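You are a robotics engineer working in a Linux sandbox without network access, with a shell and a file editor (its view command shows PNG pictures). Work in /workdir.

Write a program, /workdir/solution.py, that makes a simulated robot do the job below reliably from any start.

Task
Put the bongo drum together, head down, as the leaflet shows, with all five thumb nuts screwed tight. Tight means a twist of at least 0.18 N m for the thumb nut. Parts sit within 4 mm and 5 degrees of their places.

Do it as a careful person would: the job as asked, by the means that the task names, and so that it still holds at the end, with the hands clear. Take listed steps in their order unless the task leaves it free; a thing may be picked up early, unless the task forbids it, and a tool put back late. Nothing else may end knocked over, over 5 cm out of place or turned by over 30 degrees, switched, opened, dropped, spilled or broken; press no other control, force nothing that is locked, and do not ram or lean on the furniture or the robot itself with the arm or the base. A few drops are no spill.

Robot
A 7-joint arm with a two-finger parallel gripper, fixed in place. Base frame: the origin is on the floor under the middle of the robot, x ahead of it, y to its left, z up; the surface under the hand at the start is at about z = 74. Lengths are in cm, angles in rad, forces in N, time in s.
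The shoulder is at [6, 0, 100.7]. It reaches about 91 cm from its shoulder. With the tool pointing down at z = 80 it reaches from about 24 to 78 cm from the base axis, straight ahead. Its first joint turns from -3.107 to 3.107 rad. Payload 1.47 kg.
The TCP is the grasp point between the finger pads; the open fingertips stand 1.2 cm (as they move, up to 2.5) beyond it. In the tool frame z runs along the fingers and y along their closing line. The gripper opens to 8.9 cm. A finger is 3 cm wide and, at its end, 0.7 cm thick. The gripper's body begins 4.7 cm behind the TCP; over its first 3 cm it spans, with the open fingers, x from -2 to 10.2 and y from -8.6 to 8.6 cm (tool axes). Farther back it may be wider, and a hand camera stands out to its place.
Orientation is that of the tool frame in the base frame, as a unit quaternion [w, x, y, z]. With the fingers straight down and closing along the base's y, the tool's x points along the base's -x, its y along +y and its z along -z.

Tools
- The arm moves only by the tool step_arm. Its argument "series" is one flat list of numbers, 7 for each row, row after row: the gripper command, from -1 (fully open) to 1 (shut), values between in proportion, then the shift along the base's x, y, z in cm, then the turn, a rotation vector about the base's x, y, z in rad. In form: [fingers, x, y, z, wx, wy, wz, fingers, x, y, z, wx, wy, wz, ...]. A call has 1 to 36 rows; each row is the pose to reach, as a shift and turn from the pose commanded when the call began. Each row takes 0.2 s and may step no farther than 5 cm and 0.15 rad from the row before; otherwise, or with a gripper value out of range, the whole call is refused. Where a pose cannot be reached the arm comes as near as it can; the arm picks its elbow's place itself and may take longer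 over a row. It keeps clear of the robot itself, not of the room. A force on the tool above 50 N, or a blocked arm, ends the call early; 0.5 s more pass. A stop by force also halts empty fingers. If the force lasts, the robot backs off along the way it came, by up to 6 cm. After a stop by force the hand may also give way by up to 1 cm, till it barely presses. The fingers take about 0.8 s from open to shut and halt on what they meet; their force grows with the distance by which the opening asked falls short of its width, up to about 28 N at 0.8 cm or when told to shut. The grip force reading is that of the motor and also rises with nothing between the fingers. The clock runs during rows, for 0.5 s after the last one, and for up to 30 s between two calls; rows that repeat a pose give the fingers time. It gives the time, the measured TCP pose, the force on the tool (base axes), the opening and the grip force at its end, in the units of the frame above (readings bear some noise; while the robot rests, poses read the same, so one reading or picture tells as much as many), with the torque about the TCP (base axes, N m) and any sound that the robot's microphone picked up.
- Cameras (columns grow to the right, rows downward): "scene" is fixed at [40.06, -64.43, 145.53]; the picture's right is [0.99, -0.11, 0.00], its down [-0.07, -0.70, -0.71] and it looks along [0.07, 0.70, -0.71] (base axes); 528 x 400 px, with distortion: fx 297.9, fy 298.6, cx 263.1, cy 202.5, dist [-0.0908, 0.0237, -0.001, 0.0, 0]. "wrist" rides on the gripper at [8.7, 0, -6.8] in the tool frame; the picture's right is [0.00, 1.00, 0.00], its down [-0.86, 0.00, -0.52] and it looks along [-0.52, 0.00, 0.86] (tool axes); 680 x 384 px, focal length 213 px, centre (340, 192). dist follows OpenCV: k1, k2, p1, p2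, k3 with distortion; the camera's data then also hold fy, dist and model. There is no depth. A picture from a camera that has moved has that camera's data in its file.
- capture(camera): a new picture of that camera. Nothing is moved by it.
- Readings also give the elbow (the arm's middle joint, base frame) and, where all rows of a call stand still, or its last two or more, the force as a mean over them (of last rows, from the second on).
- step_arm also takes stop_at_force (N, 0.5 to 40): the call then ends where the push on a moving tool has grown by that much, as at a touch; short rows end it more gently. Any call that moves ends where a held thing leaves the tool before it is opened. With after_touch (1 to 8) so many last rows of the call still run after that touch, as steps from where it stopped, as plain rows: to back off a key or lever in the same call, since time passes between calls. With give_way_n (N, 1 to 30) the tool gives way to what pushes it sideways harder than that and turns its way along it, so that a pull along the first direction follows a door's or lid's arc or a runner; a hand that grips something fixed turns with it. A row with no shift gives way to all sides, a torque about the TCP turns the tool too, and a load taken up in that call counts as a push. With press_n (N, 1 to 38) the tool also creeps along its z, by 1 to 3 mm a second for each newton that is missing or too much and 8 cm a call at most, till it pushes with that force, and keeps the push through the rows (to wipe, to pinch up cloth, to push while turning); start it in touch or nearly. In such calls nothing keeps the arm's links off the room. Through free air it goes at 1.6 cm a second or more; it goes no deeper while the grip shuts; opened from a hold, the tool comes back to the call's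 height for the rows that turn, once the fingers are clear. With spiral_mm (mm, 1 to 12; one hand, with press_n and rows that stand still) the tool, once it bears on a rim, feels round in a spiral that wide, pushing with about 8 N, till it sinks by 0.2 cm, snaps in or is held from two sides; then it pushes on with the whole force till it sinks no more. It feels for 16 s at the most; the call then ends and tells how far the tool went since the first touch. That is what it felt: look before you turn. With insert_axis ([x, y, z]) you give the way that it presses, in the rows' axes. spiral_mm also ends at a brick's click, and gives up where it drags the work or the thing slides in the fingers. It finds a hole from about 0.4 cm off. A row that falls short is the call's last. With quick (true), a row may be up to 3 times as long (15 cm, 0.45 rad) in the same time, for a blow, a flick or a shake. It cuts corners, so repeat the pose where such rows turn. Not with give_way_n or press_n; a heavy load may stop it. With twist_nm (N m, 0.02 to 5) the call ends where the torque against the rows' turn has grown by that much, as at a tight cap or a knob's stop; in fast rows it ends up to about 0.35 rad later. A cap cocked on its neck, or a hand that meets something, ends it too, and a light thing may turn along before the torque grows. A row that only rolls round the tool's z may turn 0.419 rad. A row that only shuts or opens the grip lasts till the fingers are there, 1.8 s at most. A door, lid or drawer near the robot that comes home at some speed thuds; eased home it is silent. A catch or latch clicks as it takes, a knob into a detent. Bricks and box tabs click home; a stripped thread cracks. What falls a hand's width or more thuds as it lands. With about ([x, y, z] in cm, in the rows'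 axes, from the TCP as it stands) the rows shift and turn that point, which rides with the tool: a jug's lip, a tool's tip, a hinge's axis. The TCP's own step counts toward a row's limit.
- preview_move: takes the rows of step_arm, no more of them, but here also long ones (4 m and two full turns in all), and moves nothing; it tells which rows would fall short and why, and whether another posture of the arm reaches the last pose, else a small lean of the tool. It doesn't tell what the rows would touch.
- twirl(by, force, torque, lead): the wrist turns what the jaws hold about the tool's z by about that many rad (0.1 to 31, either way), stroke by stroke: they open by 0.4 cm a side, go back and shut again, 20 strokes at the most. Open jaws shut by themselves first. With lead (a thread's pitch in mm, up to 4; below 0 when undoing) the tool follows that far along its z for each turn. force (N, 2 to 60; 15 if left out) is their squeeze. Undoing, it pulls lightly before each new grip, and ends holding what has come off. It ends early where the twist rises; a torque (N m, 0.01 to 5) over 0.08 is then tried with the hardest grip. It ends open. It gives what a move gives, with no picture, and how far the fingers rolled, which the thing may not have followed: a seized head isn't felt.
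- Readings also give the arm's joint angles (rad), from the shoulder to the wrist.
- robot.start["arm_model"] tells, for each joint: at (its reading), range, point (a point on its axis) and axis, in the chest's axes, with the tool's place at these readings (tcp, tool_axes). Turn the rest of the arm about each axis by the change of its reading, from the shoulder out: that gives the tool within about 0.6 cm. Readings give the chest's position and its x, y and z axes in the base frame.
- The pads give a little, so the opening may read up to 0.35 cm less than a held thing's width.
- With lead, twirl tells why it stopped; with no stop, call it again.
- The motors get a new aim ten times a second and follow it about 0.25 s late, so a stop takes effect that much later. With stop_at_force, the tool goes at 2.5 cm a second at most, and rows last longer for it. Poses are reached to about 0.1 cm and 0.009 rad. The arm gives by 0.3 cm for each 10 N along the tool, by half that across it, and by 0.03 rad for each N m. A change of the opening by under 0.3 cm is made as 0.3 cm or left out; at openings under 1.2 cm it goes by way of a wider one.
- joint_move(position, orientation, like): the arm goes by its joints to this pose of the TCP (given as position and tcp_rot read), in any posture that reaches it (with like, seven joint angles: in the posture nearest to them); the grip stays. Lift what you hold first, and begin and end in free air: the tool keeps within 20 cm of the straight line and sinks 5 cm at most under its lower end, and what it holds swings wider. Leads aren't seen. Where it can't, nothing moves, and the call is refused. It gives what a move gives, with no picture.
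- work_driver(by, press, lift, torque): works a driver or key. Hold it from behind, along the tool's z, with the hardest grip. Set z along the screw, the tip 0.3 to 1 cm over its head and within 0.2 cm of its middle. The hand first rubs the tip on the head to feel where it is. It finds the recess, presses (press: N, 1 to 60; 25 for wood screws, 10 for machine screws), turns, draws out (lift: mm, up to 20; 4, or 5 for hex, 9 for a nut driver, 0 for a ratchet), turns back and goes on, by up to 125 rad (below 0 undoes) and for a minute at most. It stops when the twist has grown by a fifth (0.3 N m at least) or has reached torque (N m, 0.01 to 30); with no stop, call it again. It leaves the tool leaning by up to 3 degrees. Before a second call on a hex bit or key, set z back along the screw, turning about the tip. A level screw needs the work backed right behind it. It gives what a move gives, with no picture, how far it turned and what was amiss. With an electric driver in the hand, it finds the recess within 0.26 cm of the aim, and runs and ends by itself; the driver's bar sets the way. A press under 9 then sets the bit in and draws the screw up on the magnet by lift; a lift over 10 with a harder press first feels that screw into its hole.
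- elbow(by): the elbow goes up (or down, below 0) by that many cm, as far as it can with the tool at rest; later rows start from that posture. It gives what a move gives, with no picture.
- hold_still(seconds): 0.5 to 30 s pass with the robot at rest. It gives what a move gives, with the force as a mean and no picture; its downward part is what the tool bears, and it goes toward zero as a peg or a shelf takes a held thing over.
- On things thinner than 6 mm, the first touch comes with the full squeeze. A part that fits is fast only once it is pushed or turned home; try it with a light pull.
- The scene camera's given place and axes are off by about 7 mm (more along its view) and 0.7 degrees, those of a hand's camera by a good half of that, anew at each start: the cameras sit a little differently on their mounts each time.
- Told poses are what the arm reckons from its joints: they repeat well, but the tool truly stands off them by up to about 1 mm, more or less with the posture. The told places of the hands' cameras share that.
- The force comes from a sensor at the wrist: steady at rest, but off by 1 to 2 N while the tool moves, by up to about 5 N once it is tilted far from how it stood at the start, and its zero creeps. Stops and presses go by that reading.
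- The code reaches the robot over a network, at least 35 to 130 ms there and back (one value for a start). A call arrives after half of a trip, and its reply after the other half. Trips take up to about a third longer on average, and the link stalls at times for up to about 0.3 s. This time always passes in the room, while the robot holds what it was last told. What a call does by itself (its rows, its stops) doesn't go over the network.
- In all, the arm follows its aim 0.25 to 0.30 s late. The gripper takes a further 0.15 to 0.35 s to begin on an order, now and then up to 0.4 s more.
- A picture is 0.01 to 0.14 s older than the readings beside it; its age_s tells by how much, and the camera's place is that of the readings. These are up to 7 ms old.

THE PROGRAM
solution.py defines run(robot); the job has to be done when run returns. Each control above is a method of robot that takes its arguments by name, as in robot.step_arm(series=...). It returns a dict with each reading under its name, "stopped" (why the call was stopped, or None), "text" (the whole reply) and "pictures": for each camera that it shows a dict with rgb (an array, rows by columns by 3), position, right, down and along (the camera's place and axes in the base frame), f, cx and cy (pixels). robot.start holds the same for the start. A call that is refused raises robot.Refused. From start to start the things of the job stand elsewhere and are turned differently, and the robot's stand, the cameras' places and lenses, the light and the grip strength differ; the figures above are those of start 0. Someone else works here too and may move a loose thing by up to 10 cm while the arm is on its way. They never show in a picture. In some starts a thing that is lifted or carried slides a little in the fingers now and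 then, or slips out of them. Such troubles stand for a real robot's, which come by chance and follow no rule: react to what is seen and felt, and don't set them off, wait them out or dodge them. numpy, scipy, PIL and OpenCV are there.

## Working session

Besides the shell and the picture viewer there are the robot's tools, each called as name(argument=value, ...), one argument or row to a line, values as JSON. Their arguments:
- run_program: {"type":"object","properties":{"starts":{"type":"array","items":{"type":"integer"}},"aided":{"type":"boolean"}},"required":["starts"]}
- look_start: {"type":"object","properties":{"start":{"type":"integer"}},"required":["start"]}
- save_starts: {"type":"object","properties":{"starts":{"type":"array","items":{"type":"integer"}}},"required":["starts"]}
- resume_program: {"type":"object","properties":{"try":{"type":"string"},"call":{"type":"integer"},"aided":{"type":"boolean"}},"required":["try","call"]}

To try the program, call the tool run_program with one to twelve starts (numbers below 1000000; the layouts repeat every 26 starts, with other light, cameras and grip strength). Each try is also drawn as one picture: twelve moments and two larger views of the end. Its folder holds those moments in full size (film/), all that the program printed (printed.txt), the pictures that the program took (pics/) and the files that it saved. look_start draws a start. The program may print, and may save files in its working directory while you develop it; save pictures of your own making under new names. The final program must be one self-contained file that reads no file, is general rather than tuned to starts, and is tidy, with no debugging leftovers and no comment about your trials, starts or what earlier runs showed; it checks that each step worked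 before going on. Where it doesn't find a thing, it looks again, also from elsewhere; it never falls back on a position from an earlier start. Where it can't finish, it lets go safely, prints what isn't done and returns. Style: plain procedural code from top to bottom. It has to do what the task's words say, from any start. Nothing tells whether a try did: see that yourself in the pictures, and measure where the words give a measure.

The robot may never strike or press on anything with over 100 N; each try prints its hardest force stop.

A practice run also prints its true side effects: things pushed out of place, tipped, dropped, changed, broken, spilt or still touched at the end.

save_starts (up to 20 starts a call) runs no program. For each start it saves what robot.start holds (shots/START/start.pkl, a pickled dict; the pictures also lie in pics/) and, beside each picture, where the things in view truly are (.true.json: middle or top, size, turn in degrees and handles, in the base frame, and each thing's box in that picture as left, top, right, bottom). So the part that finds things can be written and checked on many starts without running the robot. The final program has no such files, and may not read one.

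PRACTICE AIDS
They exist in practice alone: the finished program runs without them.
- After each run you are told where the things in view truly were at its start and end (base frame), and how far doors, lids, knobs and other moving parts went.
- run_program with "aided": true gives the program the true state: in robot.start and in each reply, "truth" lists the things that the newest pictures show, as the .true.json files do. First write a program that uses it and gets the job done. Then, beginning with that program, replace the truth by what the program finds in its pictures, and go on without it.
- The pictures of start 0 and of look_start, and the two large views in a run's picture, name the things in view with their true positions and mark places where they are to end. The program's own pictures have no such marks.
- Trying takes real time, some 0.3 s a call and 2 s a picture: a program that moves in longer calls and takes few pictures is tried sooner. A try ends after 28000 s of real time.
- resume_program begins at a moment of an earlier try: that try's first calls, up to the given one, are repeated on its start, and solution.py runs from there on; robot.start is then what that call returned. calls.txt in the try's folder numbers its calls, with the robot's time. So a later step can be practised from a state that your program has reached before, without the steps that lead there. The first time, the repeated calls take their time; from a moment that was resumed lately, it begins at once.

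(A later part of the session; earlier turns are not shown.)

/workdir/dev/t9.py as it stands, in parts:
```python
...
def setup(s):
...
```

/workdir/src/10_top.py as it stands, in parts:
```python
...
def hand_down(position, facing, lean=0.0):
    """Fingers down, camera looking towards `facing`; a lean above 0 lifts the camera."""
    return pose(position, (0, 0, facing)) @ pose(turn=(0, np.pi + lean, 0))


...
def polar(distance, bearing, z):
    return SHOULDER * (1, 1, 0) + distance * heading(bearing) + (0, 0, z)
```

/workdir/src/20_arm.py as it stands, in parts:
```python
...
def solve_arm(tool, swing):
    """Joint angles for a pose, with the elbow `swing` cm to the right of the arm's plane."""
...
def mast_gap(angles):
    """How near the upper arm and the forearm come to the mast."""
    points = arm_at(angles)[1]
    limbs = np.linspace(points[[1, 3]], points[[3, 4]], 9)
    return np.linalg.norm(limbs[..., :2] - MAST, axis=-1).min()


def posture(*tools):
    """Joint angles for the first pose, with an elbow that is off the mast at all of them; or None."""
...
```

```bash
cd /workdir && cat > dev/t18.py <<'E'
from t9 import *
setup(0)
def show(r,b,z,lean=0,roll=0):
    b=np.radians(b); t=hand_down(polar(r,b,z),b-roll-np.pi,lean); out=[]
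    for sw in (0,4,-4,8,-8,12,-12,16,-16,20):
        q=solve_arm(t,sw); out.append('%d:%s'%(sw,'-' if q is None else '%.1f'%mast_gap(q)))
    q=posture(t); print(r,round(np.degrees(b)),z,lean,' '.join(out),None if q is None else q.round(2))
for a in [(46,100,106),(47,102,106),(50,105,106),(54,107,106),(54,111,106),(54,115,106),(45,115,96),(45,120,96),(45,120,78),(45,125,78)]: show(*a)
for r in (17,19,21,24,28,32,36):
    for z in (77,81,96): show(r,-33,z)
for r in (17,19,21):
    for l in (-.1,-.2,-.3,-.5): show(r,-6,81,l)
E
python dev/t18.py
```

```text
46 100 106 0 0:12.2 4:14.9 -4:9.5 8:17.5 -8:- 12:20.1 -12:4.3 16:21.2 -16:1.4 20:21.2 [ 1.75 -0.07 -0.    1.85 -0.    1.36  0.  ]
47 102 106 0 0:11.6 4:- -4:8.8 8:17.1 -8:- 12:19.6 -12:3.6 16:21.2 -16:1.1 20:21.2 [ 1.78 -0.03 -0.    1.81  0.    1.36  0.  ]
50 105 106 0 0:10.8 4:13.6 -4:7.8 8:16.5 -8:- 12:19.5 -12:2.6 16:21.1 -16:- 20:21.0 [ 0.74  0.17  1.19  1.69 -0.16  1.39  0.12]
54 107 106 0 0:10.1 4:13.3 -4:6.9 8:16.6 -8:3.5 12:19.8 -12:1.3 16:20.2 -16:4.7 20:- [ 1.25  0.28  0.74  1.5  -0.19  1.43  0.13]
54 111 106 0 0:8.7 4:11.9 -4:5.5 8:15.2 -8:2.6 12:18.5 -12:2.7 16:19.7 -16:5.9 20:- [ 1.32  0.28  0.74  1.5  -0.19  1.43  0.13]
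54 115 106 0 0:7.3 4:10.5 -4:4.1 8:13.8 -8:1.2 12:17.0 -12:- 16:19.1 -16:- 20:- [ 1.1   0.42  1.17  1.49 -0.39  1.48  0.26]
45 115 96 0 0:7.3 4:- -4:4.9 8:12.3 -8:- 12:14.6 -12:- 16:16.7 -16:- 20:18.9 [ 0.31  0.3   1.8   2.11 -0.32  1.12  0.25]
45 120 96 0 0:5.5 4:- -4:3.1 8:10.5 -8:- 12:12.8 -12:- 16:14.9 -16:- 20:17.0 [ 0.49  0.45  1.76  2.1  -0.48  1.18  0.38]
45 120 78 0 0:5.7 4:8.6 -4:2.7 8:11.6 -8:1.7 12:14.2 -12:- 16:16.5 -16:- 20:18.3 [ 1.27  0.39  0.81  2.3  -0.49  0.62  0.35]
45 125 78 0 0:3.8 4:6.8 -4:1.3 8:9.7 -8:- 12:12.3 -12:- 16:14.7 -16:- 20:16.5 [ 1.15  0.51  1.02  2.28 -0.7   0.71  0.5 ]
17 -33 77 0 0:- 4:- -4:- 8:- -8:- 12:- -12:- 16:- -16:- 20:- None
17 -33 81 0 0:- 4:- -4:- 8:- -8:- 12:- -12:- 16:- -16:- 20:- None
17 -33 96 0 0:- 4:- -4:- 8:- -8:- 12:- -12:- 16:- -16:- 20:- None
19 -33 77 0 0:- 4:- -4:- 8:- -8:- 12:- -12:- 16:- -16:- 20:- None
19 -33 81 0 0:- 4:- -4:- 8:- -8:- 12:- -12:- 16:- -16:- 20:- None
19 -33 96 0 0:- 4:- -4:- 8:- -8:- 12:- -12:- 16:- -16:- 20:- None
21 -33 77 0 0:- 4:- -4:- 8:- -8:- 12:- -12:- 16:- -16:- 20:- None
21 -33 81 0 0:- 4:- -4:- 8:- -8:- 12:- -12:- 16:- -16:- 20:- None
21 -33 96 0 0:- 4:- -4:- 8:- -8:- 12:- -12:- 16:- -16:- 20:- None
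24 -33 77 0 0:- 4:- -4:- 8:- -8:- 12:- -12:- 16:- -16:- 20:- None
24 -33 81 0 0:- 4:- -4:- 8:- -8:- 12:- -12:- 16:- -16:- 20:- None
24 -33 96 0 0:4.9 4:8.7 -4:2.4 8:- -8:4.7 12:- -12:8.5 16:- -16:11.9 20:19.7 [ 1.88  1.   -2.61  2.71  0.45  1.38 -0.46]
28 -33 77 0 0:- 4:- -4:- 8:- -8:- 12:- -12:- 16:- -16:- 20:- None
28 -33 81 0 0:- 4:- -4:- 8:- -8:- 12:- -12:- 16:- -16:- 20:- None
28 -33 96 0 0:7.9 4:10.8 -4:6.8 8:- -8:8.1 12:- -12:11.1 16:19.5 -16:14.3 20:20.6 [-2.93  0.86  2.5   2.62 -0.49  1.31  0.47]
32 -33 77 0 0:- 4:- -4:- 8:- -8:- 12:21.2 -12:21.2 16:21.2 -16:21.2 20:21.2 None
32 -33 81 0 0:- 4:- -4:- 8:21.2 -8:20.4 12:21.2 -12:20.6 16:21.2 -16:20.6 20:21.2 None
32 -33 96 0 0:11.8 4:13.9 -4:11.1 8:- -8:12.1 12:- -12:14.5 16:20.7 -16:17.1 20:21.2 [-0.58 -0.51 -0.    2.54 -0.    1.11  0.  ]
36 -33 77 0 0:21.2 4:21.2 -4:21.2 8:21.2 -8:21.2 12:21.2 -12:21.2 16:21.2 -16:21.2 20:21.2 [-0.58  0.06  0.    2.65 -0.    0.43 -0.  ]
36 -33 81 0 0:21.2 4:21.2 -4:21.2 8:21.2 -8:21.2 12:21.2 -12:21.2 16:21.2 -16:21.2 20:21.2 [-0.58 -0.06 -0.    2.63 -0.    0.57 -0.  ]
36 -33 96 0 0:15.9 4:17.5 -4:15.4 8:- -8:16.2 12:21.0 -12:18.1 16:21.2 -16:19.5 20:21.2 [-0.58 -0.36 -0.    2.42 -0.    1.08  0.  ]
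17 -6 81 -0.1 0:- 4:- -4:- 8:- -8:- 12:- -12:- 16:- -16:- 20:- None
17 -6 81 -0.2 0:- 4:- -4:- 8:- -8:- 12:- -12:- 16:- -16:- 20:- None
17 -6 81 -0.3 0:- 4:- -4:- 8:- -8:- 12:- -12:- 16:- -16:- 20:- None
17 -6 81 -0.5 0:- 4:- -4:- 8:- -8:- 12:- -12:- 16:- -16:- 20:- None
19 -6 81 -0.1 0:- 4:- -4:- 8:- -8:- 12:- -12:- 16:- -16:- 20:- None
19 -6 81 -0.2 0:- 4:- -4:- 8:- -8:- 12:- -12:- 16:- -16:- 20:- None
19 -6 81 -0.3 0:- 4:- -4:- 8:- -8:- 12:- -12:- 16:- -16:- 20:- None
19 -6 81 -0.5 0:- 4:- -4:- 8:- -8:- 12:- -12:- 16:21.2 -16:15.5 20:21.2 None
21 -6 81 -0.1 0:- 4:- -4:- 8:- -8:- 12:- -12:- 16:- -16:- 20:- None
21 -6 81 -0.2 0:- 4:- -4:- 8:- -8:- 12:- -12:- 16:- -16:- 20:- None
21 -6 81 -0.3 0:- 4:- -4:- 8:- -8:- 12:- -12:- 16:- -16:- 20:- None
21 -6 81 -0.5 0:21.2 4:21.2 -4:19.6 8:21.2 -8:18.0 12:21.2 -12:17.3 16:21.2 -16:17.2 20:21.2 [-0.1  -0.15 -0.    2.71 -0.    1.09  0.  ]
```

```bash
cd /workdir && ls && wc -l src/*.py && cat mk.sh && cat src/10_top.py src/20_arm.py
```

```text
dev
mk.sh
mont.py
pics
runs
shots
solution.py
src
src_v1
start0
survey.py
  135 src/10_top.py
  171 src/20_arm.py
   90 src/30_shapes.py
  246 src/40_vision.py
  108 src/50_plan.py
  197 src/60_find.py
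  299 src/70_work.py
 1246 total
#!/bin/bash
# mk.sh -> dev build; mk.sh final -> final build; mk.sh extra.py -> dev build with a _main
cd /workdir
if [ "$1" = final ]; then cat src/*.py > solution.py; else cat src/*.py dev/hook.py $1 > solution.py; fi
python -m py_compile solution.py && rm -rf __pycache__
"""Puts the bongo drum together, head down: head, shell, bottom ring, spacers, thumb nuts.

Lengths are in cm, angles in rad. A pose is a 4 x 4 matrix in the base frame. A part's own
frame has its origin in the middle of its underside, with z up and x towards a lug or an eye.
"""
from contextlib import suppress
from types import SimpleNamespace

import cv2
import numpy as np
from scipy.optimize import least_squares
from scipy.spatial import ConvexHull
from scipy.spatial.transform import Rotation

# The robot
SHOULDER = np.array([6.0, 0.0, 100.7])
MAST = np.array([-9.0, 15.0])    # the upright post on the robot's stand
FULL_OPENING = 8.9
JOINT_RANGE = np.transpose([(-2.95, 2.95), (-1.9, 1.9), (-2.9, 2.9), (0.62, 2.75), (-2.9, 2.9), (0.3, 3.0),
                            (-2.7, 2.7)])   # as far as they are used
FINGER = ((0.8, 0.5, 0), (1.35, 3.5, 0.5), (2.4, 4.8, 3.5), (3.7, 9.0, 4.8))   # thickness, back, front
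HAND_BODY = (((-2.0, 2.8), (-5, 5), (-9, -4.7)), ((-3.6, 3.6), (-5, 5), (-15, -9)),
             ((-5.3, -3.6), (-1.5, 1.5), (-11.6, -8.3)))
CAMERA_BODY = (((7.4, 10.3), (-1.2, 1.2), (-9.7, -6.7)),
               ((3.6, 5.8), (-0.5, 0.5), (-12.5, -10)), ((5.8, 7.4), (-0.5, 0.5), (-11, -8.8)))
WRIST_BODY = (((-5, 5), (-5, 5), (-27, -15)),)

# The parts
LUG_CIRCLE = 10.4
PITCH_ANGLE = 2 * np.pi / 5
CIRCLES = {"hoop": (0.9, (7.18, 8.7, 9.4)), "head": (1.9, (8.5,)), "shell": (12.5, (5.45, 6.27)),
           "ring": (1.8, (5.45, 7.2)), "spacer": (0.9, (0.5, 1.0)), "nut": (1.5, (0.42, 1.38))}
SMALL = ("spacer", "nut")
COUNT = {"hoop": 1, "head": 1, "shell": 1, "ring": 1, "spacer": 5, "nut": 5}
STUD_TIP = 16.8
THREAD_TOP = 15.7                # where a nut comes to rest before it is turned
THREAD_LEAD = 1.25               # mm
TIGHT = 0.26                     # N m
SEAT = {"head": 0.6, "shell": 0.9, "ring": 12.2, "spacer": 14.0, "nut": 14.9}   # over the bench
# Where a part is taken: radius, height of the fingertips, thickness, slope of the wall, opening before
GRIPS = {"hoop": (LUG_CIRCLE, 11.2, 1.4, 0, 3.6), "head": (8.17, 0.7, 0.7, 0, 3.0),
         "shell": (6.1, 9.7, 0.85, 0.1, 3.4), "ring": (6.35, 0.2, 1.7, 0, 4.0),
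         "spacer": (0, 0.1, 2.0, 0, 3.8), "nut": (0, 0.25, 2.7, 0, 4.4)}
LEANS = {"hoop": (0,), "head": (0.14,), "any": (0, 0.1, -0.1, 0.2, -0.2, 0.3, -0.3, 0.4, 0.5, 0.6, 0.7, 0.8)}
CROSSWISE = (0, 2, 4, 1, 3)
# Where a part's colour is taken (radius, height, radius on the bench), and what tint() may give
TINTS = {"hoop": ((5.5, 0, 12.5), (-0.3, 0.25), (-0.12, 0.12), (-0.1, 0.1)),
         "head": ((5.0, 0.2, 11), (0.0, 0.7), (-0.08, 0.25), (0.09, 0.45)),
         "shell": ((5.85, 12.5, 10.5), (-1.5, 0.4), (0.2, 1.2), (0.0, 0.7)),
         "ring": ((6.3, 1.8, 9.5), (-1.6, -0.12), (-0.1, 0.18), (-0.1, 0.13)),
         "spacer": ((0.75, 0.9, 1.9), (0.15, 1.2), (-0.14, 0.14), (-0.06, 0.16)),
         "nut": ((0.9, 1.5, 2.5), (-1.0, 1.2), (-0.15, 0.6), (0.25, 2.0))}
LEAST_VOTE = {"hoop": 0.33, "head": 0.45, "shell": 0.4, "ring": 0.33, "spacer": 0.7, "nut": 0.55}
SURE = {"hoop": 0.4, "head": 0.55, "shell": 0.5, "ring": 0.35, "spacer": 0.55, "nut": 0.5}
# Plays for fit(), along and about x, y and z: of a part on the bench, and of one on its seat
LYING = (2, 2, 0, 0, 0, 0.2)
NEARBY = (0.5, 0.5, 0, 0, 0, 0.04)
SEAT_PLAY = {"spacer": (0.08, 0.08, 0.05, 0, 0, 0), "nut": (0.08, 0.08, 0.3, 0, 0, 0),
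             "any": (0.3, 0.3, 0.3, 0.03, 0.03, 0.02)}

# The camera
EDGE_NOISE = 4.0                 # grey levels per pixel
SIGHT = 55.0                     # how far off a part can be made out

# The room
BENCH = 74.0
CRUISE = 106.0                   # the TCP's height for looking over the bench
OVER = 96.0                      # the TCP's height for moves across the drum
CARRY = BENCH + STUD_TIP + 2.5   # the same for a held part's underside
STUD_REACH = 67.8                # how far from the shoulder the upright hand can work on a stud

job = SimpleNamespace()


class Trouble(Exception):
    """A step has not worked."""


# ---------------------------------------------------------------- poses

def pose(position=(0, 0, 0), turn=(0, 0, 0)):
    matrix = np.eye(4)
    matrix[:3, :3] = cv2.Rodrigues(np.array(turn, float))[0]
    matrix[:3, 3] = position
    return matrix


def spun(angle):
    return pose(turn=(0, 0, angle))


def shifted(matrix, x=0.0, y=0.0, z=0.0):
    return pose((x, y, z)) @ matrix


def placed(matrix, points):
    return np.asarray(points) @ matrix[:3, :3].T + matrix[:3, 3]


def turn_between(start, end):
    return Rotation.from_matrix(end[:3, :3] @ start[:3, :3].T).as_rotvec()


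def wrap(angle):
    return (angle + np.pi) % (2 * np.pi) - np.pi


def heading(angle):
    return np.array([np.cos(angle), np.sin(angle), 0.0])


def bearing_of(point):
    return np.arctan2(point[1] - SHOULDER[1], point[0] - SHOULDER[0])


def range_of(point):
    return np.hypot(point[1] - SHOULDER[1], point[0] - SHOULDER[0])


def hand_down(position, facing, lean=0.0):
    """Fingers down, camera looking towards `facing`; a lean above 0 lifts the camera."""
    return pose(position, (0, 0, facing)) @ pose(turn=(0, np.pi + lean, 0))


def facing_of(tool):
    return np.arctan2(-tool[0, 1], tool[1, 1])


def roll_of(tool):
    """About where the last joint stands at this pose."""
    return wrap(bearing_of(tool[:3, 3]) - facing_of(tool) - np.pi)


def polar(distance, bearing, z):
    return SHOULDER * (1, 1, 0) + distance * heading(bearing) + (0, 0, z)


# ---------------------------------------------------------------- the arm

def arm_at(angles):
    """The tool's pose, and a point and the direction of each joint's axis."""
    model = job.robot.start["arm_model"]
    frame, points, axes = pose((0, 0, SHOULDER[2])), [], []
    for angle, at, point, axis in zip(angles, model["at"], model["point"], model["axis"]):
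        points.append(placed(frame, point))
        axes.append(frame[:3, :3] @ axis)
        joint = pose(turn=np.multiply(axis, angle - at))
        joint[:3, 3] = point - joint[:3, :3] @ point
        frame = frame @ joint
    tool = pose(model["tcp"])
    tool[:3, :3] = np.transpose(model["tool_axes"])
    return frame @ tool, np.array(points), np.array(axes)


def solve_arm(tool, swing):
    """Joint angles for a pose, with the elbow `swing` cm to the right of the arm's plane."""
    bearing = bearing_of(tool[:3, 3])
    right = heading(bearing - np.pi / 2)
    twist = np.clip(swing / 10, -1, 1)
    angles = np.array([bearing - twist, 0.3, twist, 1.7, 0, 1.3, roll_of(tool)])
    for _ in range(30):
        now, points, axes = arm_at(angles)
        miss = np.r_[tool[:3, 3] - now[:3, 3], 30 * turn_between(now, tool)]
        elbow = np.cross(axes, points[3] - points) @ right * (np.arange(7) < 3)
        slopes = np.vstack([np.cross(axes, now[:3, 3] - points).T, 30 * axes.T,
                            0.1 * elbow, 0.1 * np.eye(7)[2], 0.3 * np.eye(7)])
        wanted = np.r_[miss, 0.1 * (swing - (points[3] - SHOULDER) @ right),
                       0.1 * (twist - angles[2]), np.zeros(7)]
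        step = np.linalg.lstsq(slopes, wanted, rcond=None)[0]
        angles = np.clip(angles + step / max(1, np.abs(step).max() / 0.4), *JOINT_RANGE)
        if np.linalg.norm(miss) < 0.1 and np.abs(step).max() < 0.02:
            return angles
    return None


def mast_gap(angles):
    """How near the upper arm and the forearm come to the mast."""
    points = arm_at(angles)[1]
    limbs = np.linspace(points[[1, 3]], points[[3, 4]], 9)
    return np.linalg.norm(limbs[..., :2] - MAST, axis=-1).min()


def posture(*tools):
    """Joint angles for the first pose, with an elbow that is off the mast at all of them; or None."""
    for swing in (0, 4, -4, 8, -8, 12, -12, 16, -16, 20, -20):
        postures = [solve_arm(tool, swing) for tool in tools]
        if all(angles is not None for angles in postures):
            if min(map(mast_gap, postures)) > 11.5:
                return postures[0]
        elif swing == 0:
            break
    return None


def within_reach(tool):
    """The pose itself, or one moved towards the arm's middle range till it can be reached."""
    inward = heading(bearing_of(tool[:3, 3])) * np.sign(45 - range_of(tool[:3, 3]))
    for distance in range(0, 24, 2):
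        if posture(shifted(tool, *distance * inward)) is not None:
            return shifted(tool, *distance * inward)
    return None


def note(reply):
    """Keeps the newest readings, and notices when a held part has gone."""
    w, x, y, z = reply["tcp_rot"]
    job.tool = pose(reply["position"], Rotation.from_quat([x, y, z, w]).as_rotvec())
    job.angles, job.width = np.array(reply["joint angles"]), reply["gripper_width"]
    if job.held and job.width < job.held.width - 0.4:
        job.dropped, job.held, job.doubtful = job.held, None, job.tool[:3, 3]
        raise Trouble(f"the {job.dropped.kind} has slipped from the fingers")
    return reply


def run_rows(rows, **options):
    """Runs rows of (shift, turn) with the present grip."""
    series = [float(value) for row in rows for value in (job.grip, *row)]
    return note(job.robot.step_arm(series=series, **options))


def set_fingers(opening):
    job.grip = 1 - 2 * opening / FULL_OPENING
    run_rows([np.zeros(6)])


def move(goal, pace=4.0, **options):
    """Goes straight to a pose, at most `pace` cm a row, and comes to rest there."""
    way = np.r_[(goal - job.tool)[:3, 3], turn_between(job.tool, goal)]
    count = int(max(np.linalg.norm(way[:3]) / pace, np.linalg.norm(way[3:]) / 0.13)) + 1
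    count = min(count, 35)
    run_rows([way * min(row / count, 1) for row in range(1, count + 2)], **options)


def travel(goal, **options):
    """Goes straight through free air, and checks that the tool got there."""
    move(goal, **options)
    if np.linalg.norm((goal - job.tool)[:3, 3]) > 1.0:
        raise Trouble("the hand didn't get to its place")


def underside():
    """Points on the underside of the held part, or between the fingertips; in the tool frame."""
    if job.held:
        return placed(job.hold, [RADIUS[job.held.kind] * heading(angle) for angle in np.arange(8) * np.pi / 4])
    return np.array([(0, 0, 2.5)])


def waypoints(goal, count):
    """Poses on an arc round the robot, on the way to a goal, along which the wrist doesn't wind up."""
    middle = underside().mean(0)
    swing = bearing_of(goal[:3, 3]) - bearing_of(job.tool[:3, 3]) - roll_of(goal) + roll_of(job.tool)
    tilt = turn_between(job.tool, spun(-swing) @ goal)
    start, end = (np.array([range_of(point), bearing_of(point), point[2]])
                  for point in (placed(job.tool, middle), placed(goal, middle)))
    tools = []
    for share in np.arange(1, count) / count:
        distance, bearing, z = start + share * (end - start)
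        tool = spun(share * swing) @ pose(turn=share * tilt) @ job.tool
        tool[:3, 3] = polar(max(distance, 36), bearing, z) - tool[:3, :3] @ middle
        tools.append(within_reach(tool))
    return [tool for tool in tools if tool is not None]


def is_direct(start, end):
    """Whether the joints can go straight between two postures: no sagging, no wide swing, no mast."""
    way = np.linspace(start, end, 7)
    tracks = np.array([placed(arm_at(angles)[0], underside()) for angles in way])
    middles, lowest = tracks.mean(1), tracks[..., 2].min(1)
    stray = np.linalg.norm(middles - np.linspace(middles[0], middles[-1], 7), axis=1).max()
    return stray < 5 and lowest.min() > lowest[[0, -1]].min() - 0.6 and min(map(mast_gap, way)) > 9.5


def cross(goal, *later):
    """Goes by the joints, over the parts, to a pose; in a posture that suits the later poses too."""
    last = posture(goal, *later)
    if last is None:
        raise Trouble("a pose is out of reach")
    for count in (1, 2, 3, 4, 6):
        tools = waypoints(goal, count)
        postures = [posture(tool) for tool in tools] + [last]
        if all(map(is_direct, [job.angles] + postures, postures)):
            break
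    for tool, angles in zip(tools + [goal], postures):
        x, y, z, w = Rotation.from_matrix(tool[:3, :3]).as_quat().tolist()
        try:
            note(job.robot.joint_move(position=tool[:3, 3].tolist(), orientation=[w, x, y, z],
                                      like=angles.tolist()))
        except job.robot.Refused:
            move(tool, pace=3.0)
        if np.linalg.norm((tool - job.tool)[:3, 3]) > 1.0:
            raise Trouble("the hand didn't get to its place")


def go_up(distance, pace=4.0):
    """Goes up, and towards the middle range where the arm doesn't reach straight up."""
    above = shifted(job.tool, z=distance)
    reached = within_reach(above)
    if distance > 0.3:
        move(above if reached is None else reached, pace)


def rise(height=OVER):
    """Takes the fingers off what is between them, and the hand up till it's over everything."""
    if job.tool[2, 3] < OVER - 4:
        move(shifted(job.tool, z=4.0))
    go_up(height - job.tool[2, 3])
```

```bash
cd /workdir && cat src/30_shapes.py src/40_vision.py
```

```text
# ---------------------------------------------------------------- shapes

def rim(radius, z, side=0, at=(0, 0), arc=np.pi, middle=0.0):
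    """Points of a level circular edge: place, direction, side it is seen from, bulge."""
    count = int(6 + arc * (6 + 3 * radius))
    angles = middle + arc * (2 * np.arange(count) + 1 - count) / count
    out = np.c_[np.cos(angles), np.sin(angles), np.zeros(count)]
    seen_from = side * out if side else np.tile((0, 0, 1), (count, 1))
    return np.c_[radius * out + (*at, z), np.cross((0, 0, 1), out), seen_from, np.zeros(count)]


def line(start, end, seen_from=(0, 0, 1), bulge=0.0, count=8):
    """Points of a straight edge; with a bulge, one outline of a rod round that line."""
    way = np.subtract(end, start) / np.linalg.norm(np.subtract(end, start))
    return np.c_[np.linspace(start, end, count), np.tile((*way, *seen_from, bulge), (count, 1))]


def edges_at(where, *edges):
    edges, turn = np.vstack(edges), where[:3, :3].T
    return np.c_[placed(where, edges[:, :3]), edges[:, 3:6] @ turn, edges[:, 6:9] @ turn, edges[:, 9]]


def fivefold(*edges):
    return np.vstack([edges_at(spun(k * PITCH_ANGLE), *edges) for k in range(5)])


def rod(radius, low, high):
    return np.vstack([line((LUG_CIRCLE, 0, low), (LUG_CIRCLE, 0, high), bulge=bulge)
                      for bulge in (radius, -radius)])


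NEAR, FAR = 1, -1
LUG = (LUG_CIRCLE, 0)
STUDS = fivefold(rod(0.39, 13.8, 16.3))
POSTS_OUTLINE = fivefold(rod(0.7, 9.0, 13.0))
EYE = rim(1.2, 1.8, at=LUG, arc=2.2)
RING_BODY = np.vstack([rim(5.5, 1.8), fivefold(
    rim(7.2, 1.8, arc=0.48, middle=np.pi / 5), line((7.4, 0.78, 1.8), (9.2, 0.78, 1.8), count=4),
    line((7.4, -0.78, 1.8), (9.2, -0.78, 1.8), count=4))])
EDGES = {
    "lugs": STUDS,
    "hoop": np.vstack([rim(7.2, 0.6), rim(9.41, 1.32), STUDS, POSTS_OUTLINE]),
    "head": np.vstack([rim(8.52, 1.9), rim(8.48, 0.05, NEAR), rim(7.82, 0.37, FAR)]),
    "shell": np.vstack([rim(6.3, 12.5), rim(5.47, 12.5), rim(7.71, 0.1, NEAR)]),
    "ring": np.vstack([RING_BODY, fivefold(EYE, rim(0.47, 1.8, at=LUG))]),
    "spacer": np.vstack([rim(1.01, 0.9), rim(1.0, 0, NEAR), rim(0.44, 0.85)]),
    "nut": np.vstack([rim(1.365, 1.5), rim(1.35, 0.4, NEAR), rim(0.38, 1.5)]),
}
# The edges that a part still shows on the finished drum
SEATED_EDGES = {"head": EDGES["head"], "shell": EDGES["shell"], "ring": np.vstack([RING_BODY, fivefold(EYE)]),
                "spacer": np.vstack([rim(1.01, 0.9), rim(1.0, 0, NEAR)]),
                "nut": np.vstack([rim(1.365, 1.5), rim(1.35, 0.4, NEAR)])}
LUGS = [LUG_CIRCLE * heading(k * PITCH_ANGLE)[:2] for k in range(5)]
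# What the hand must keep off, as upright tubes: x, y, inner radius, outer radius, top
POSTS = [(*lug, 0, radius, top) for lug in LUGS for radius, top in ((1.1, 1.3), (0.7, 13.3), (0.4, STUD_TIP))]
SOLIDS = {
    "lugs": POSTS,
    "hoop": POSTS + [(0, 0, 7.2, 9.4, 1.0)],
    "head": [(0, 0, 0, 8.5, 0.4), (0, 0, 7.8, 8.5, 1.9)],
    "shell": [(0, 0, 5.45, 6.4, 12.5), (0, 0, 5.8, 7.2, 9.5), (0, 0, 6.5, 7.9, 5.5)],
    "ring": [(0, 0, 5.5, 7.2, 1.8)] + [(*lug * out, 0, 1.2, 1.8) for lug in LUGS for out in (0.8, 1)],
    "spacer": [(0, 0, 0, 1.0, 0.9)],
    "nut": [(0, 0, 0, 1.4, 1.5)],
}
RADIUS = {"lugs": 11.3, "hoop": 11.3, "head": 8.5, "shell": 7.9, "ring": 11.6, "spacer": 1.0, "nut": 1.4}


def fingertip(opening):
    """How far the fingertips stand beyond the TCP."""
    return np.sqrt(5.5 ** 2 - (opening / 2 - 0.9) ** 2) - 3.0


def hand_blocks(opening):
    """The gripper as boxes in the tool frame: ((x, x), (y, y), (z, z))."""
    tip, blocks = fingertip(opening), list(HAND_BODY)
    for side in (-1, 1):
        for thickness, back, front in FINGER:
            across = side * opening / 2, side * (opening / 2 + thickness)
            blocks.append(((-1.5, 1.5), across, (tip - back, tip - front)))
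    return blocks


def block_points(block, spacing):
    """A grid of points on a box's faces."""
    ticks = [np.linspace(a, b, int(abs(b - a) / spacing) + 2) for a, b in block]
    grid = np.stack(np.meshgrid(*ticks), -1).reshape(-1, 3)
    return grid[np.any((grid == grid[0]) | (grid == grid[-1]), axis=1)]


# ---------------------------------------------------------------- seeing

def make_view(picture):
    axes = np.transpose([picture["right"], picture["down"], picture["along"]])
    rgb = cv2.GaussianBlur(picture["rgb"].astype(np.float32), (0, 0), 0.6)
    view = SimpleNamespace(
        told=pose(picture["position"], Rotation.from_matrix(axes).as_rotvec()),
        f=picture["f"], middle=np.array([picture["cx"], picture["cy"]]), rgb=np.rint(rgb).astype(np.uint8),
        slopes=[cv2.Scharr(rgb, -1, *way).astype(np.int16) for way in ((1, 0), (0, 1))],
        open=np.zeros(rgb.shape[:2], np.float32))
    view.open[3:-3, 3:-3] = 1
    for block in hand_blocks(job.width):
        blank(view, placed(job.tool, block_points(block, 2.0)))
    return view


def blank(view, points):
    """Marks the area that some points span as hidden in a view."""
    pixels, local = project(view, points)
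    if np.any(local[:, 2] > 1.5):
        hull = cv2.convexHull(pixels[local[:, 2] > 1.5].astype(np.int32))
        cv2.fillConvexPoly(view.open, hull, 0)
        cv2.polylines(view.open, [hull], True, 0, 5 if job.hoop else 25)


def blank_part(view, part):
    for x, y, inner, outer, top in SOLIDS[part.kind]:
        for start in np.arange(0, 2 * np.pi, 0.3):
            blank(view, placed(part.pose, [(x, y, z) + radius * heading(angle) for z in (0, top)
                                           for radius in (inner, outer) for angle in (start, start + 0.3)]))


def look():
    return make_view(job.robot.capture(camera="wrist")["pictures"]["wrist"])


def camera_of(view):
    return view.told @ job.mount


def project(view, points):
    """Pixels of points, and the points in the camera's frame."""
    local = placed(np.linalg.inv(camera_of(view)), points)
    pixels = view.middle + view.f * local[..., :2] / np.maximum(local[..., 2:], 0.05)
    return np.where(local[..., 2:] > 1, pixels, -99), local


def sample(image, pixels, method=cv2.INTER_LINEAR):
    grid = np.atleast_2d(pixels).astype(np.float32).reshape(len(pixels), -1, 2)
    return cv2.remap(image, grid, None, method).astype(np.float32).reshape(pixels.shape[:-1] + image.shape[2:])


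def outline(view, edges, where):
    """The edge points that a view shows: their places, pixels and normals in the picture."""
    points = placed(where, edges[:, :3])
    way, seen_from = edges[:, 3:6] @ where[:3, :3].T, edges[:, 6:9] @ where[:3, :3].T
    sight = camera_of(view)[:3, 3] - points
    sight /= np.linalg.norm(sight, axis=1, keepdims=True)
    aside = np.cross(way, sight)
    spread = np.linalg.norm(aside, axis=1) + 1e-9
    points = points + aside * (edges[:, 9] / spread)[:, None]
    pixels = project(view, points)[0]
    along = project(view, points + 0.01 * way)[0] - pixels
    normals = along[:, ::-1] * (1, -1) / (np.linalg.norm(along, axis=1, keepdims=True) + 1e-9)
    shown = (np.sum(sight * seen_from, 1) > 0.15) & (spread > 0.3) & (sample(view.open, pixels) > 0.99)
    return points[shown], pixels[shown], normals[shown]


def edge_strength(view, pixels, normals):
    """The picture's slope across and along the expected edges."""
    x, y = (sample(slope, pixels, cv2.INTER_CUBIC) / 32 for slope in view.slopes)
    nx, ny = normals[..., :1], normals[..., 1:]
    return np.linalg.norm(x * nx + y * ny, axis=-1), np.linalg.norm(x * ny - y * nx, axis=-1)


def edge_offsets(view, pixels, normals, reach):
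    """How far along its normal each pixel's edge lies, and how much it is to be trusted."""
    steps = np.arange(-reach - 0.5, reach + 0.6, 0.5)
    across, along = edge_strength(view, pixels[:, None] + steps[:, None] * normals[:, None],
                                  normals[:, None])
    left, top, right = across[:, :-2], across[:, 1:-1], across[:, 2:]
    peaks = (top > left) & (top >= right) & (top > 1.5 * along[:, 1:-1])
    trust = peaks * top ** 2 / (top ** 2 + EDGE_NOISE ** 2)
    best = np.arange(len(pixels)), np.argmax(trust / (1 + (steps[1:-1] / reach) ** 2), axis=1)
    fraction = 0.25 * (left - right)[best] / np.minimum((left - 2 * top + right)[best], -1e-6)
    return steps[1:-1][best[1]] + np.clip(fraction, -0.25, 0.25), trust[best]


def agreement(edges, where, views):
    """How well the views' edges agree with a pose (up to 1), and on how many points."""
    total, count = 0.0, 0
    for view in views:
        _, pixels, normals = outline(view, edges, where)
        if len(pixels):
            across, along = edge_strength(view, pixels, normals)
            total += np.sum((across ** 2 - along ** 2) / (across ** 2 + along ** 2 + EDGE_NOISE ** 2))
            count += len(pixels)
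    return total / (count + 5), count


def fit(parts, views, play, pivot=None, calibrate=False, reaches=(4, 3, 2, 1.5, 1.5), first=0.0):
    """Moves the parts' poses till their edges lie on those in the views. Gives the move, in plays.

    `play` says how far each may be off along and about the axes of `pivot`, or its own, and
    `first` by how many plays to move it first. With `calibrate`, the camera's place on its mount
    is fitted as well.
    """
    plays = np.r_[np.tile(play, len(parts)), np.repeat((1.0, 0.02), 3) * calibrate] + 1e-6
    moved, step = np.zeros(len(plays)), plays * first
    for reach in (*reaches, None):
        moved += step
        frames = [part.pose if pivot is None else pivot for part in parts]
        for part, frame, change in zip(parts, frames, step.reshape(-1, 6)):
            part.pose = frame @ pose(change[:3], change[3:]) @ np.linalg.inv(frame) @ part.pose
        job.mount = job.mount @ pose(step[-6:-3], step[-3:]) if calibrate else job.mount
        if reach is None:
            return moved / plays
        normal, pull = np.diag(plays ** -2.0), -moved * plays ** -2.0
        for index, (part, frame) in enumerate(zip(parts, frames)):
            columns = np.r_[6 * index:6 * index + 6, -6:0]
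            for view in views:
                points, pixels, normals = outline(view, part.edges, part.pose)
                if len(points) < 5:
                    continue
                offsets, trust = edge_offsets(view, pixels, normals, reach)
                local = project(view, points)[1]
                seen = np.c_[normals * view.f, -np.sum(normals * (pixels - view.middle), 1)]
                seen /= local[:, 2:]
                own = seen @ camera_of(view)[:3, :3].T @ frame[:3, :3]
                lever = placed(np.linalg.inv(frame), points)
                slopes = np.c_[own, np.cross(lever, own), -seen, -np.cross(local, seen)]
                weights = trust / (1 + (offsets / (0.4 * reach)) ** 2)
                normal[np.ix_(columns, columns)] += slopes.T * weights @ slopes
                pull[columns] += slopes.T * weights @ offsets
        step = np.linalg.solve(normal, pull)


def fit_widely(part, views, play, pivot=None, tries=200):
    """Fits a part from many first guesses within its play, and keeps the best. Gives its agreement."""
    before, results = part.pose, []
    guesses = np.random.default_rng(0).normal(size=(tries, 12)) * np.linspace(0, 1.5, tries)[:, None]
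    for guess in guesses:
        part.pose = before
        moved = fit([part], views, play, pivot, first=guess)
        score = agreement(part.edges, part.pose, views)[0]
        results.append((score - 0.004 * moved @ moved, score, part.pose))
    _, score, part.pose = max(results, key=lambda result: result[0])
    return score


def circle_votes(view, kind, centre, half, cell, floor):
    """A map round `centre` of how well the view shows a part's top circles there, 0 if unseen."""
    height, radii = CIRCLES[kind]
    border = int(max(radii) / cell) + 2
    ticks = cell * np.arange(-int(half / cell) - border, int(half / cell) + border + 1)
    x, y = np.meshgrid(centre[0] + ticks, centre[1] + ticks)
    pixels, local = project(view, np.dstack([x, y, np.full_like(x, floor + height)]))
    flat = sample(view.rgb, pixels)
    shown = cv2.erode(sample(view.open, pixels), None) * (local[..., 2] < SIGHT)
    along_x, along_y = cv2.Scharr(flat, -1, 1, 0) / 32, cv2.Scharr(flat, -1, 0, 1) / 32
    xx, yy, xy = (np.sum(a * b, 2) for a, b in ((along_x, along_x), (along_y, along_y), (along_x, along_y)))
    scale = shown / (xx + yy + (EDGE_NOISE * cell * view.f / np.maximum(local[..., 2], 5)) ** 2)
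    x, y = np.meshgrid(*[cell * np.arange(-border, border + 1)] * 2)
    rings = sum(np.exp(-0.5 * ((np.hypot(x, y) - radius) / (0.6 * cell)) ** 2) for radius in radii)
    rings, angles = rings / rings.sum(), 2 * np.arctan2(y, x)
    votes = (cv2.filter2D(scale * (xx - yy), -1, rings * np.cos(angles))
             + cv2.filter2D(scale * 2 * xy, -1, rings * np.sin(angles)))
    share = cv2.filter2D(shown, -1, rings)
    return (votes / np.maximum(share, 0.7))[border:-border, border:-border]


def tint(view, kind, spot, floor):
    """Brightness, redness and yellowness of a part against the bench round it, as log ratios."""
    radius, height, around = TINTS[kind][0]
    colours = []
    for circle in (rim(radius, floor + height, at=spot), rim(around, floor, at=spot)):
        pixels = project(view, circle[:, :3])[0]
        pixels = pixels[sample(view.open, pixels) > 0.99]
        if len(pixels) < 4:
            return np.full(3, np.nan)
        colours.append(np.log(np.median(sample(view.rgb, pixels), 0) + 5))
    red, green, blue = colours[0] - colours[1]
    return np.array([green, red - green, green - blue])


def sightings(view, kind, centre, half, floor=BENCH):
    """The places within `half` of `centre` where a view shows a part of this kind."""
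    cell = 0.125 if kind in SMALL else 0.25
    half = cell * int(half / cell)
    votes = circle_votes(view, kind, centre, half, cell, floor)
    found = []
    for row, column in np.argwhere((votes == cv2.dilate(votes, np.ones((15, 15)))) & (votes > LEAST_VOTE[kind])):
        spot = centre[:2] + cell * np.array([column, row]) - half
        low, high = np.transpose(TINTS[kind][1:])
        colour = tint(view, kind, spot, floor)
        if np.all((colour > low) & (colour < high)):
            found.append(SimpleNamespace(view=view, spot=spot, vote=votes[row, column]))
    return found


def new_part(kind, where):
    return SimpleNamespace(kind=kind, pose=where, edges=EDGES[kind], lug=None, seat=None, rounds=0)


def spot_parts(kind, views, floor=BENCH):
    """The parts of a kind on which two views or more agree, the surest first."""
    seen = []
    for view in views:
        camera = camera_of(view)
        seen += sightings(view, kind, camera[:3, 3] + 20 * camera[:3, 2], 45, floor)
    parts = []
    while seen:
        spots = np.array([one.spot for one in seen])
        together = np.linalg.norm(spots[:, None] - spots, axis=2) < (1.8 if kind in SMALL else 3.0)
        support = together @ np.array([one.vote ** 3 for one in seen])
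        group = together[np.argmax(support)]
        if group.sum() > 1:
            parts.append(new_part(kind, pose((*spots[group].mean(0), floor))))
            parts[-1].seen = [one for one, inside in zip(seen, group) if inside]
            parts[-1].support = support.max()
        seen = [one for one, inside in zip(seen, group) if not inside]
    return parts


def calibrate_roughly(parts):
    """Fits the camera's place on its mount so that the views agree on where the parts are."""
    marks = [(index, one.view, project(one.view, (*one.spot, BENCH + CIRCLES[part.kind][0]))[0])
             for index, part in enumerate(parts) for one in part.seen]
    tops = np.array([part.pose[:3, 3] + (0, 0, CIRCLES[part.kind][0]) for part in parts])

    def misses(values):
        job.mount = pose(values[:3], 0.02 * values[3:6])
        tops[:, :2] = values[6:].reshape(-1, 2)
        return np.concatenate([values[:6]] + [project(view, tops[index])[0] - pixel
                                              for index, view, pixel in marks])

    misses(least_squares(misses, np.r_[np.zeros(6), tops[:, :2].ravel()], loss="soft_l1", f_scale=0.5).x)
    for part, top in zip(parts, tops):
        part.pose[:2, 3] = top[:2]


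def turn_to_lugs(part, views):
    """Finds which way the lugs of the hoop, or the eyes of the ring, point."""
    turns = [part.pose @ spun(angle) for angle in np.arange(-PITCH_ANGLE / 2, PITCH_ANGLE / 2, 0.015)]
    part.pose = max(turns, key=lambda where: agreement(part.edges, where, views)[0])
```

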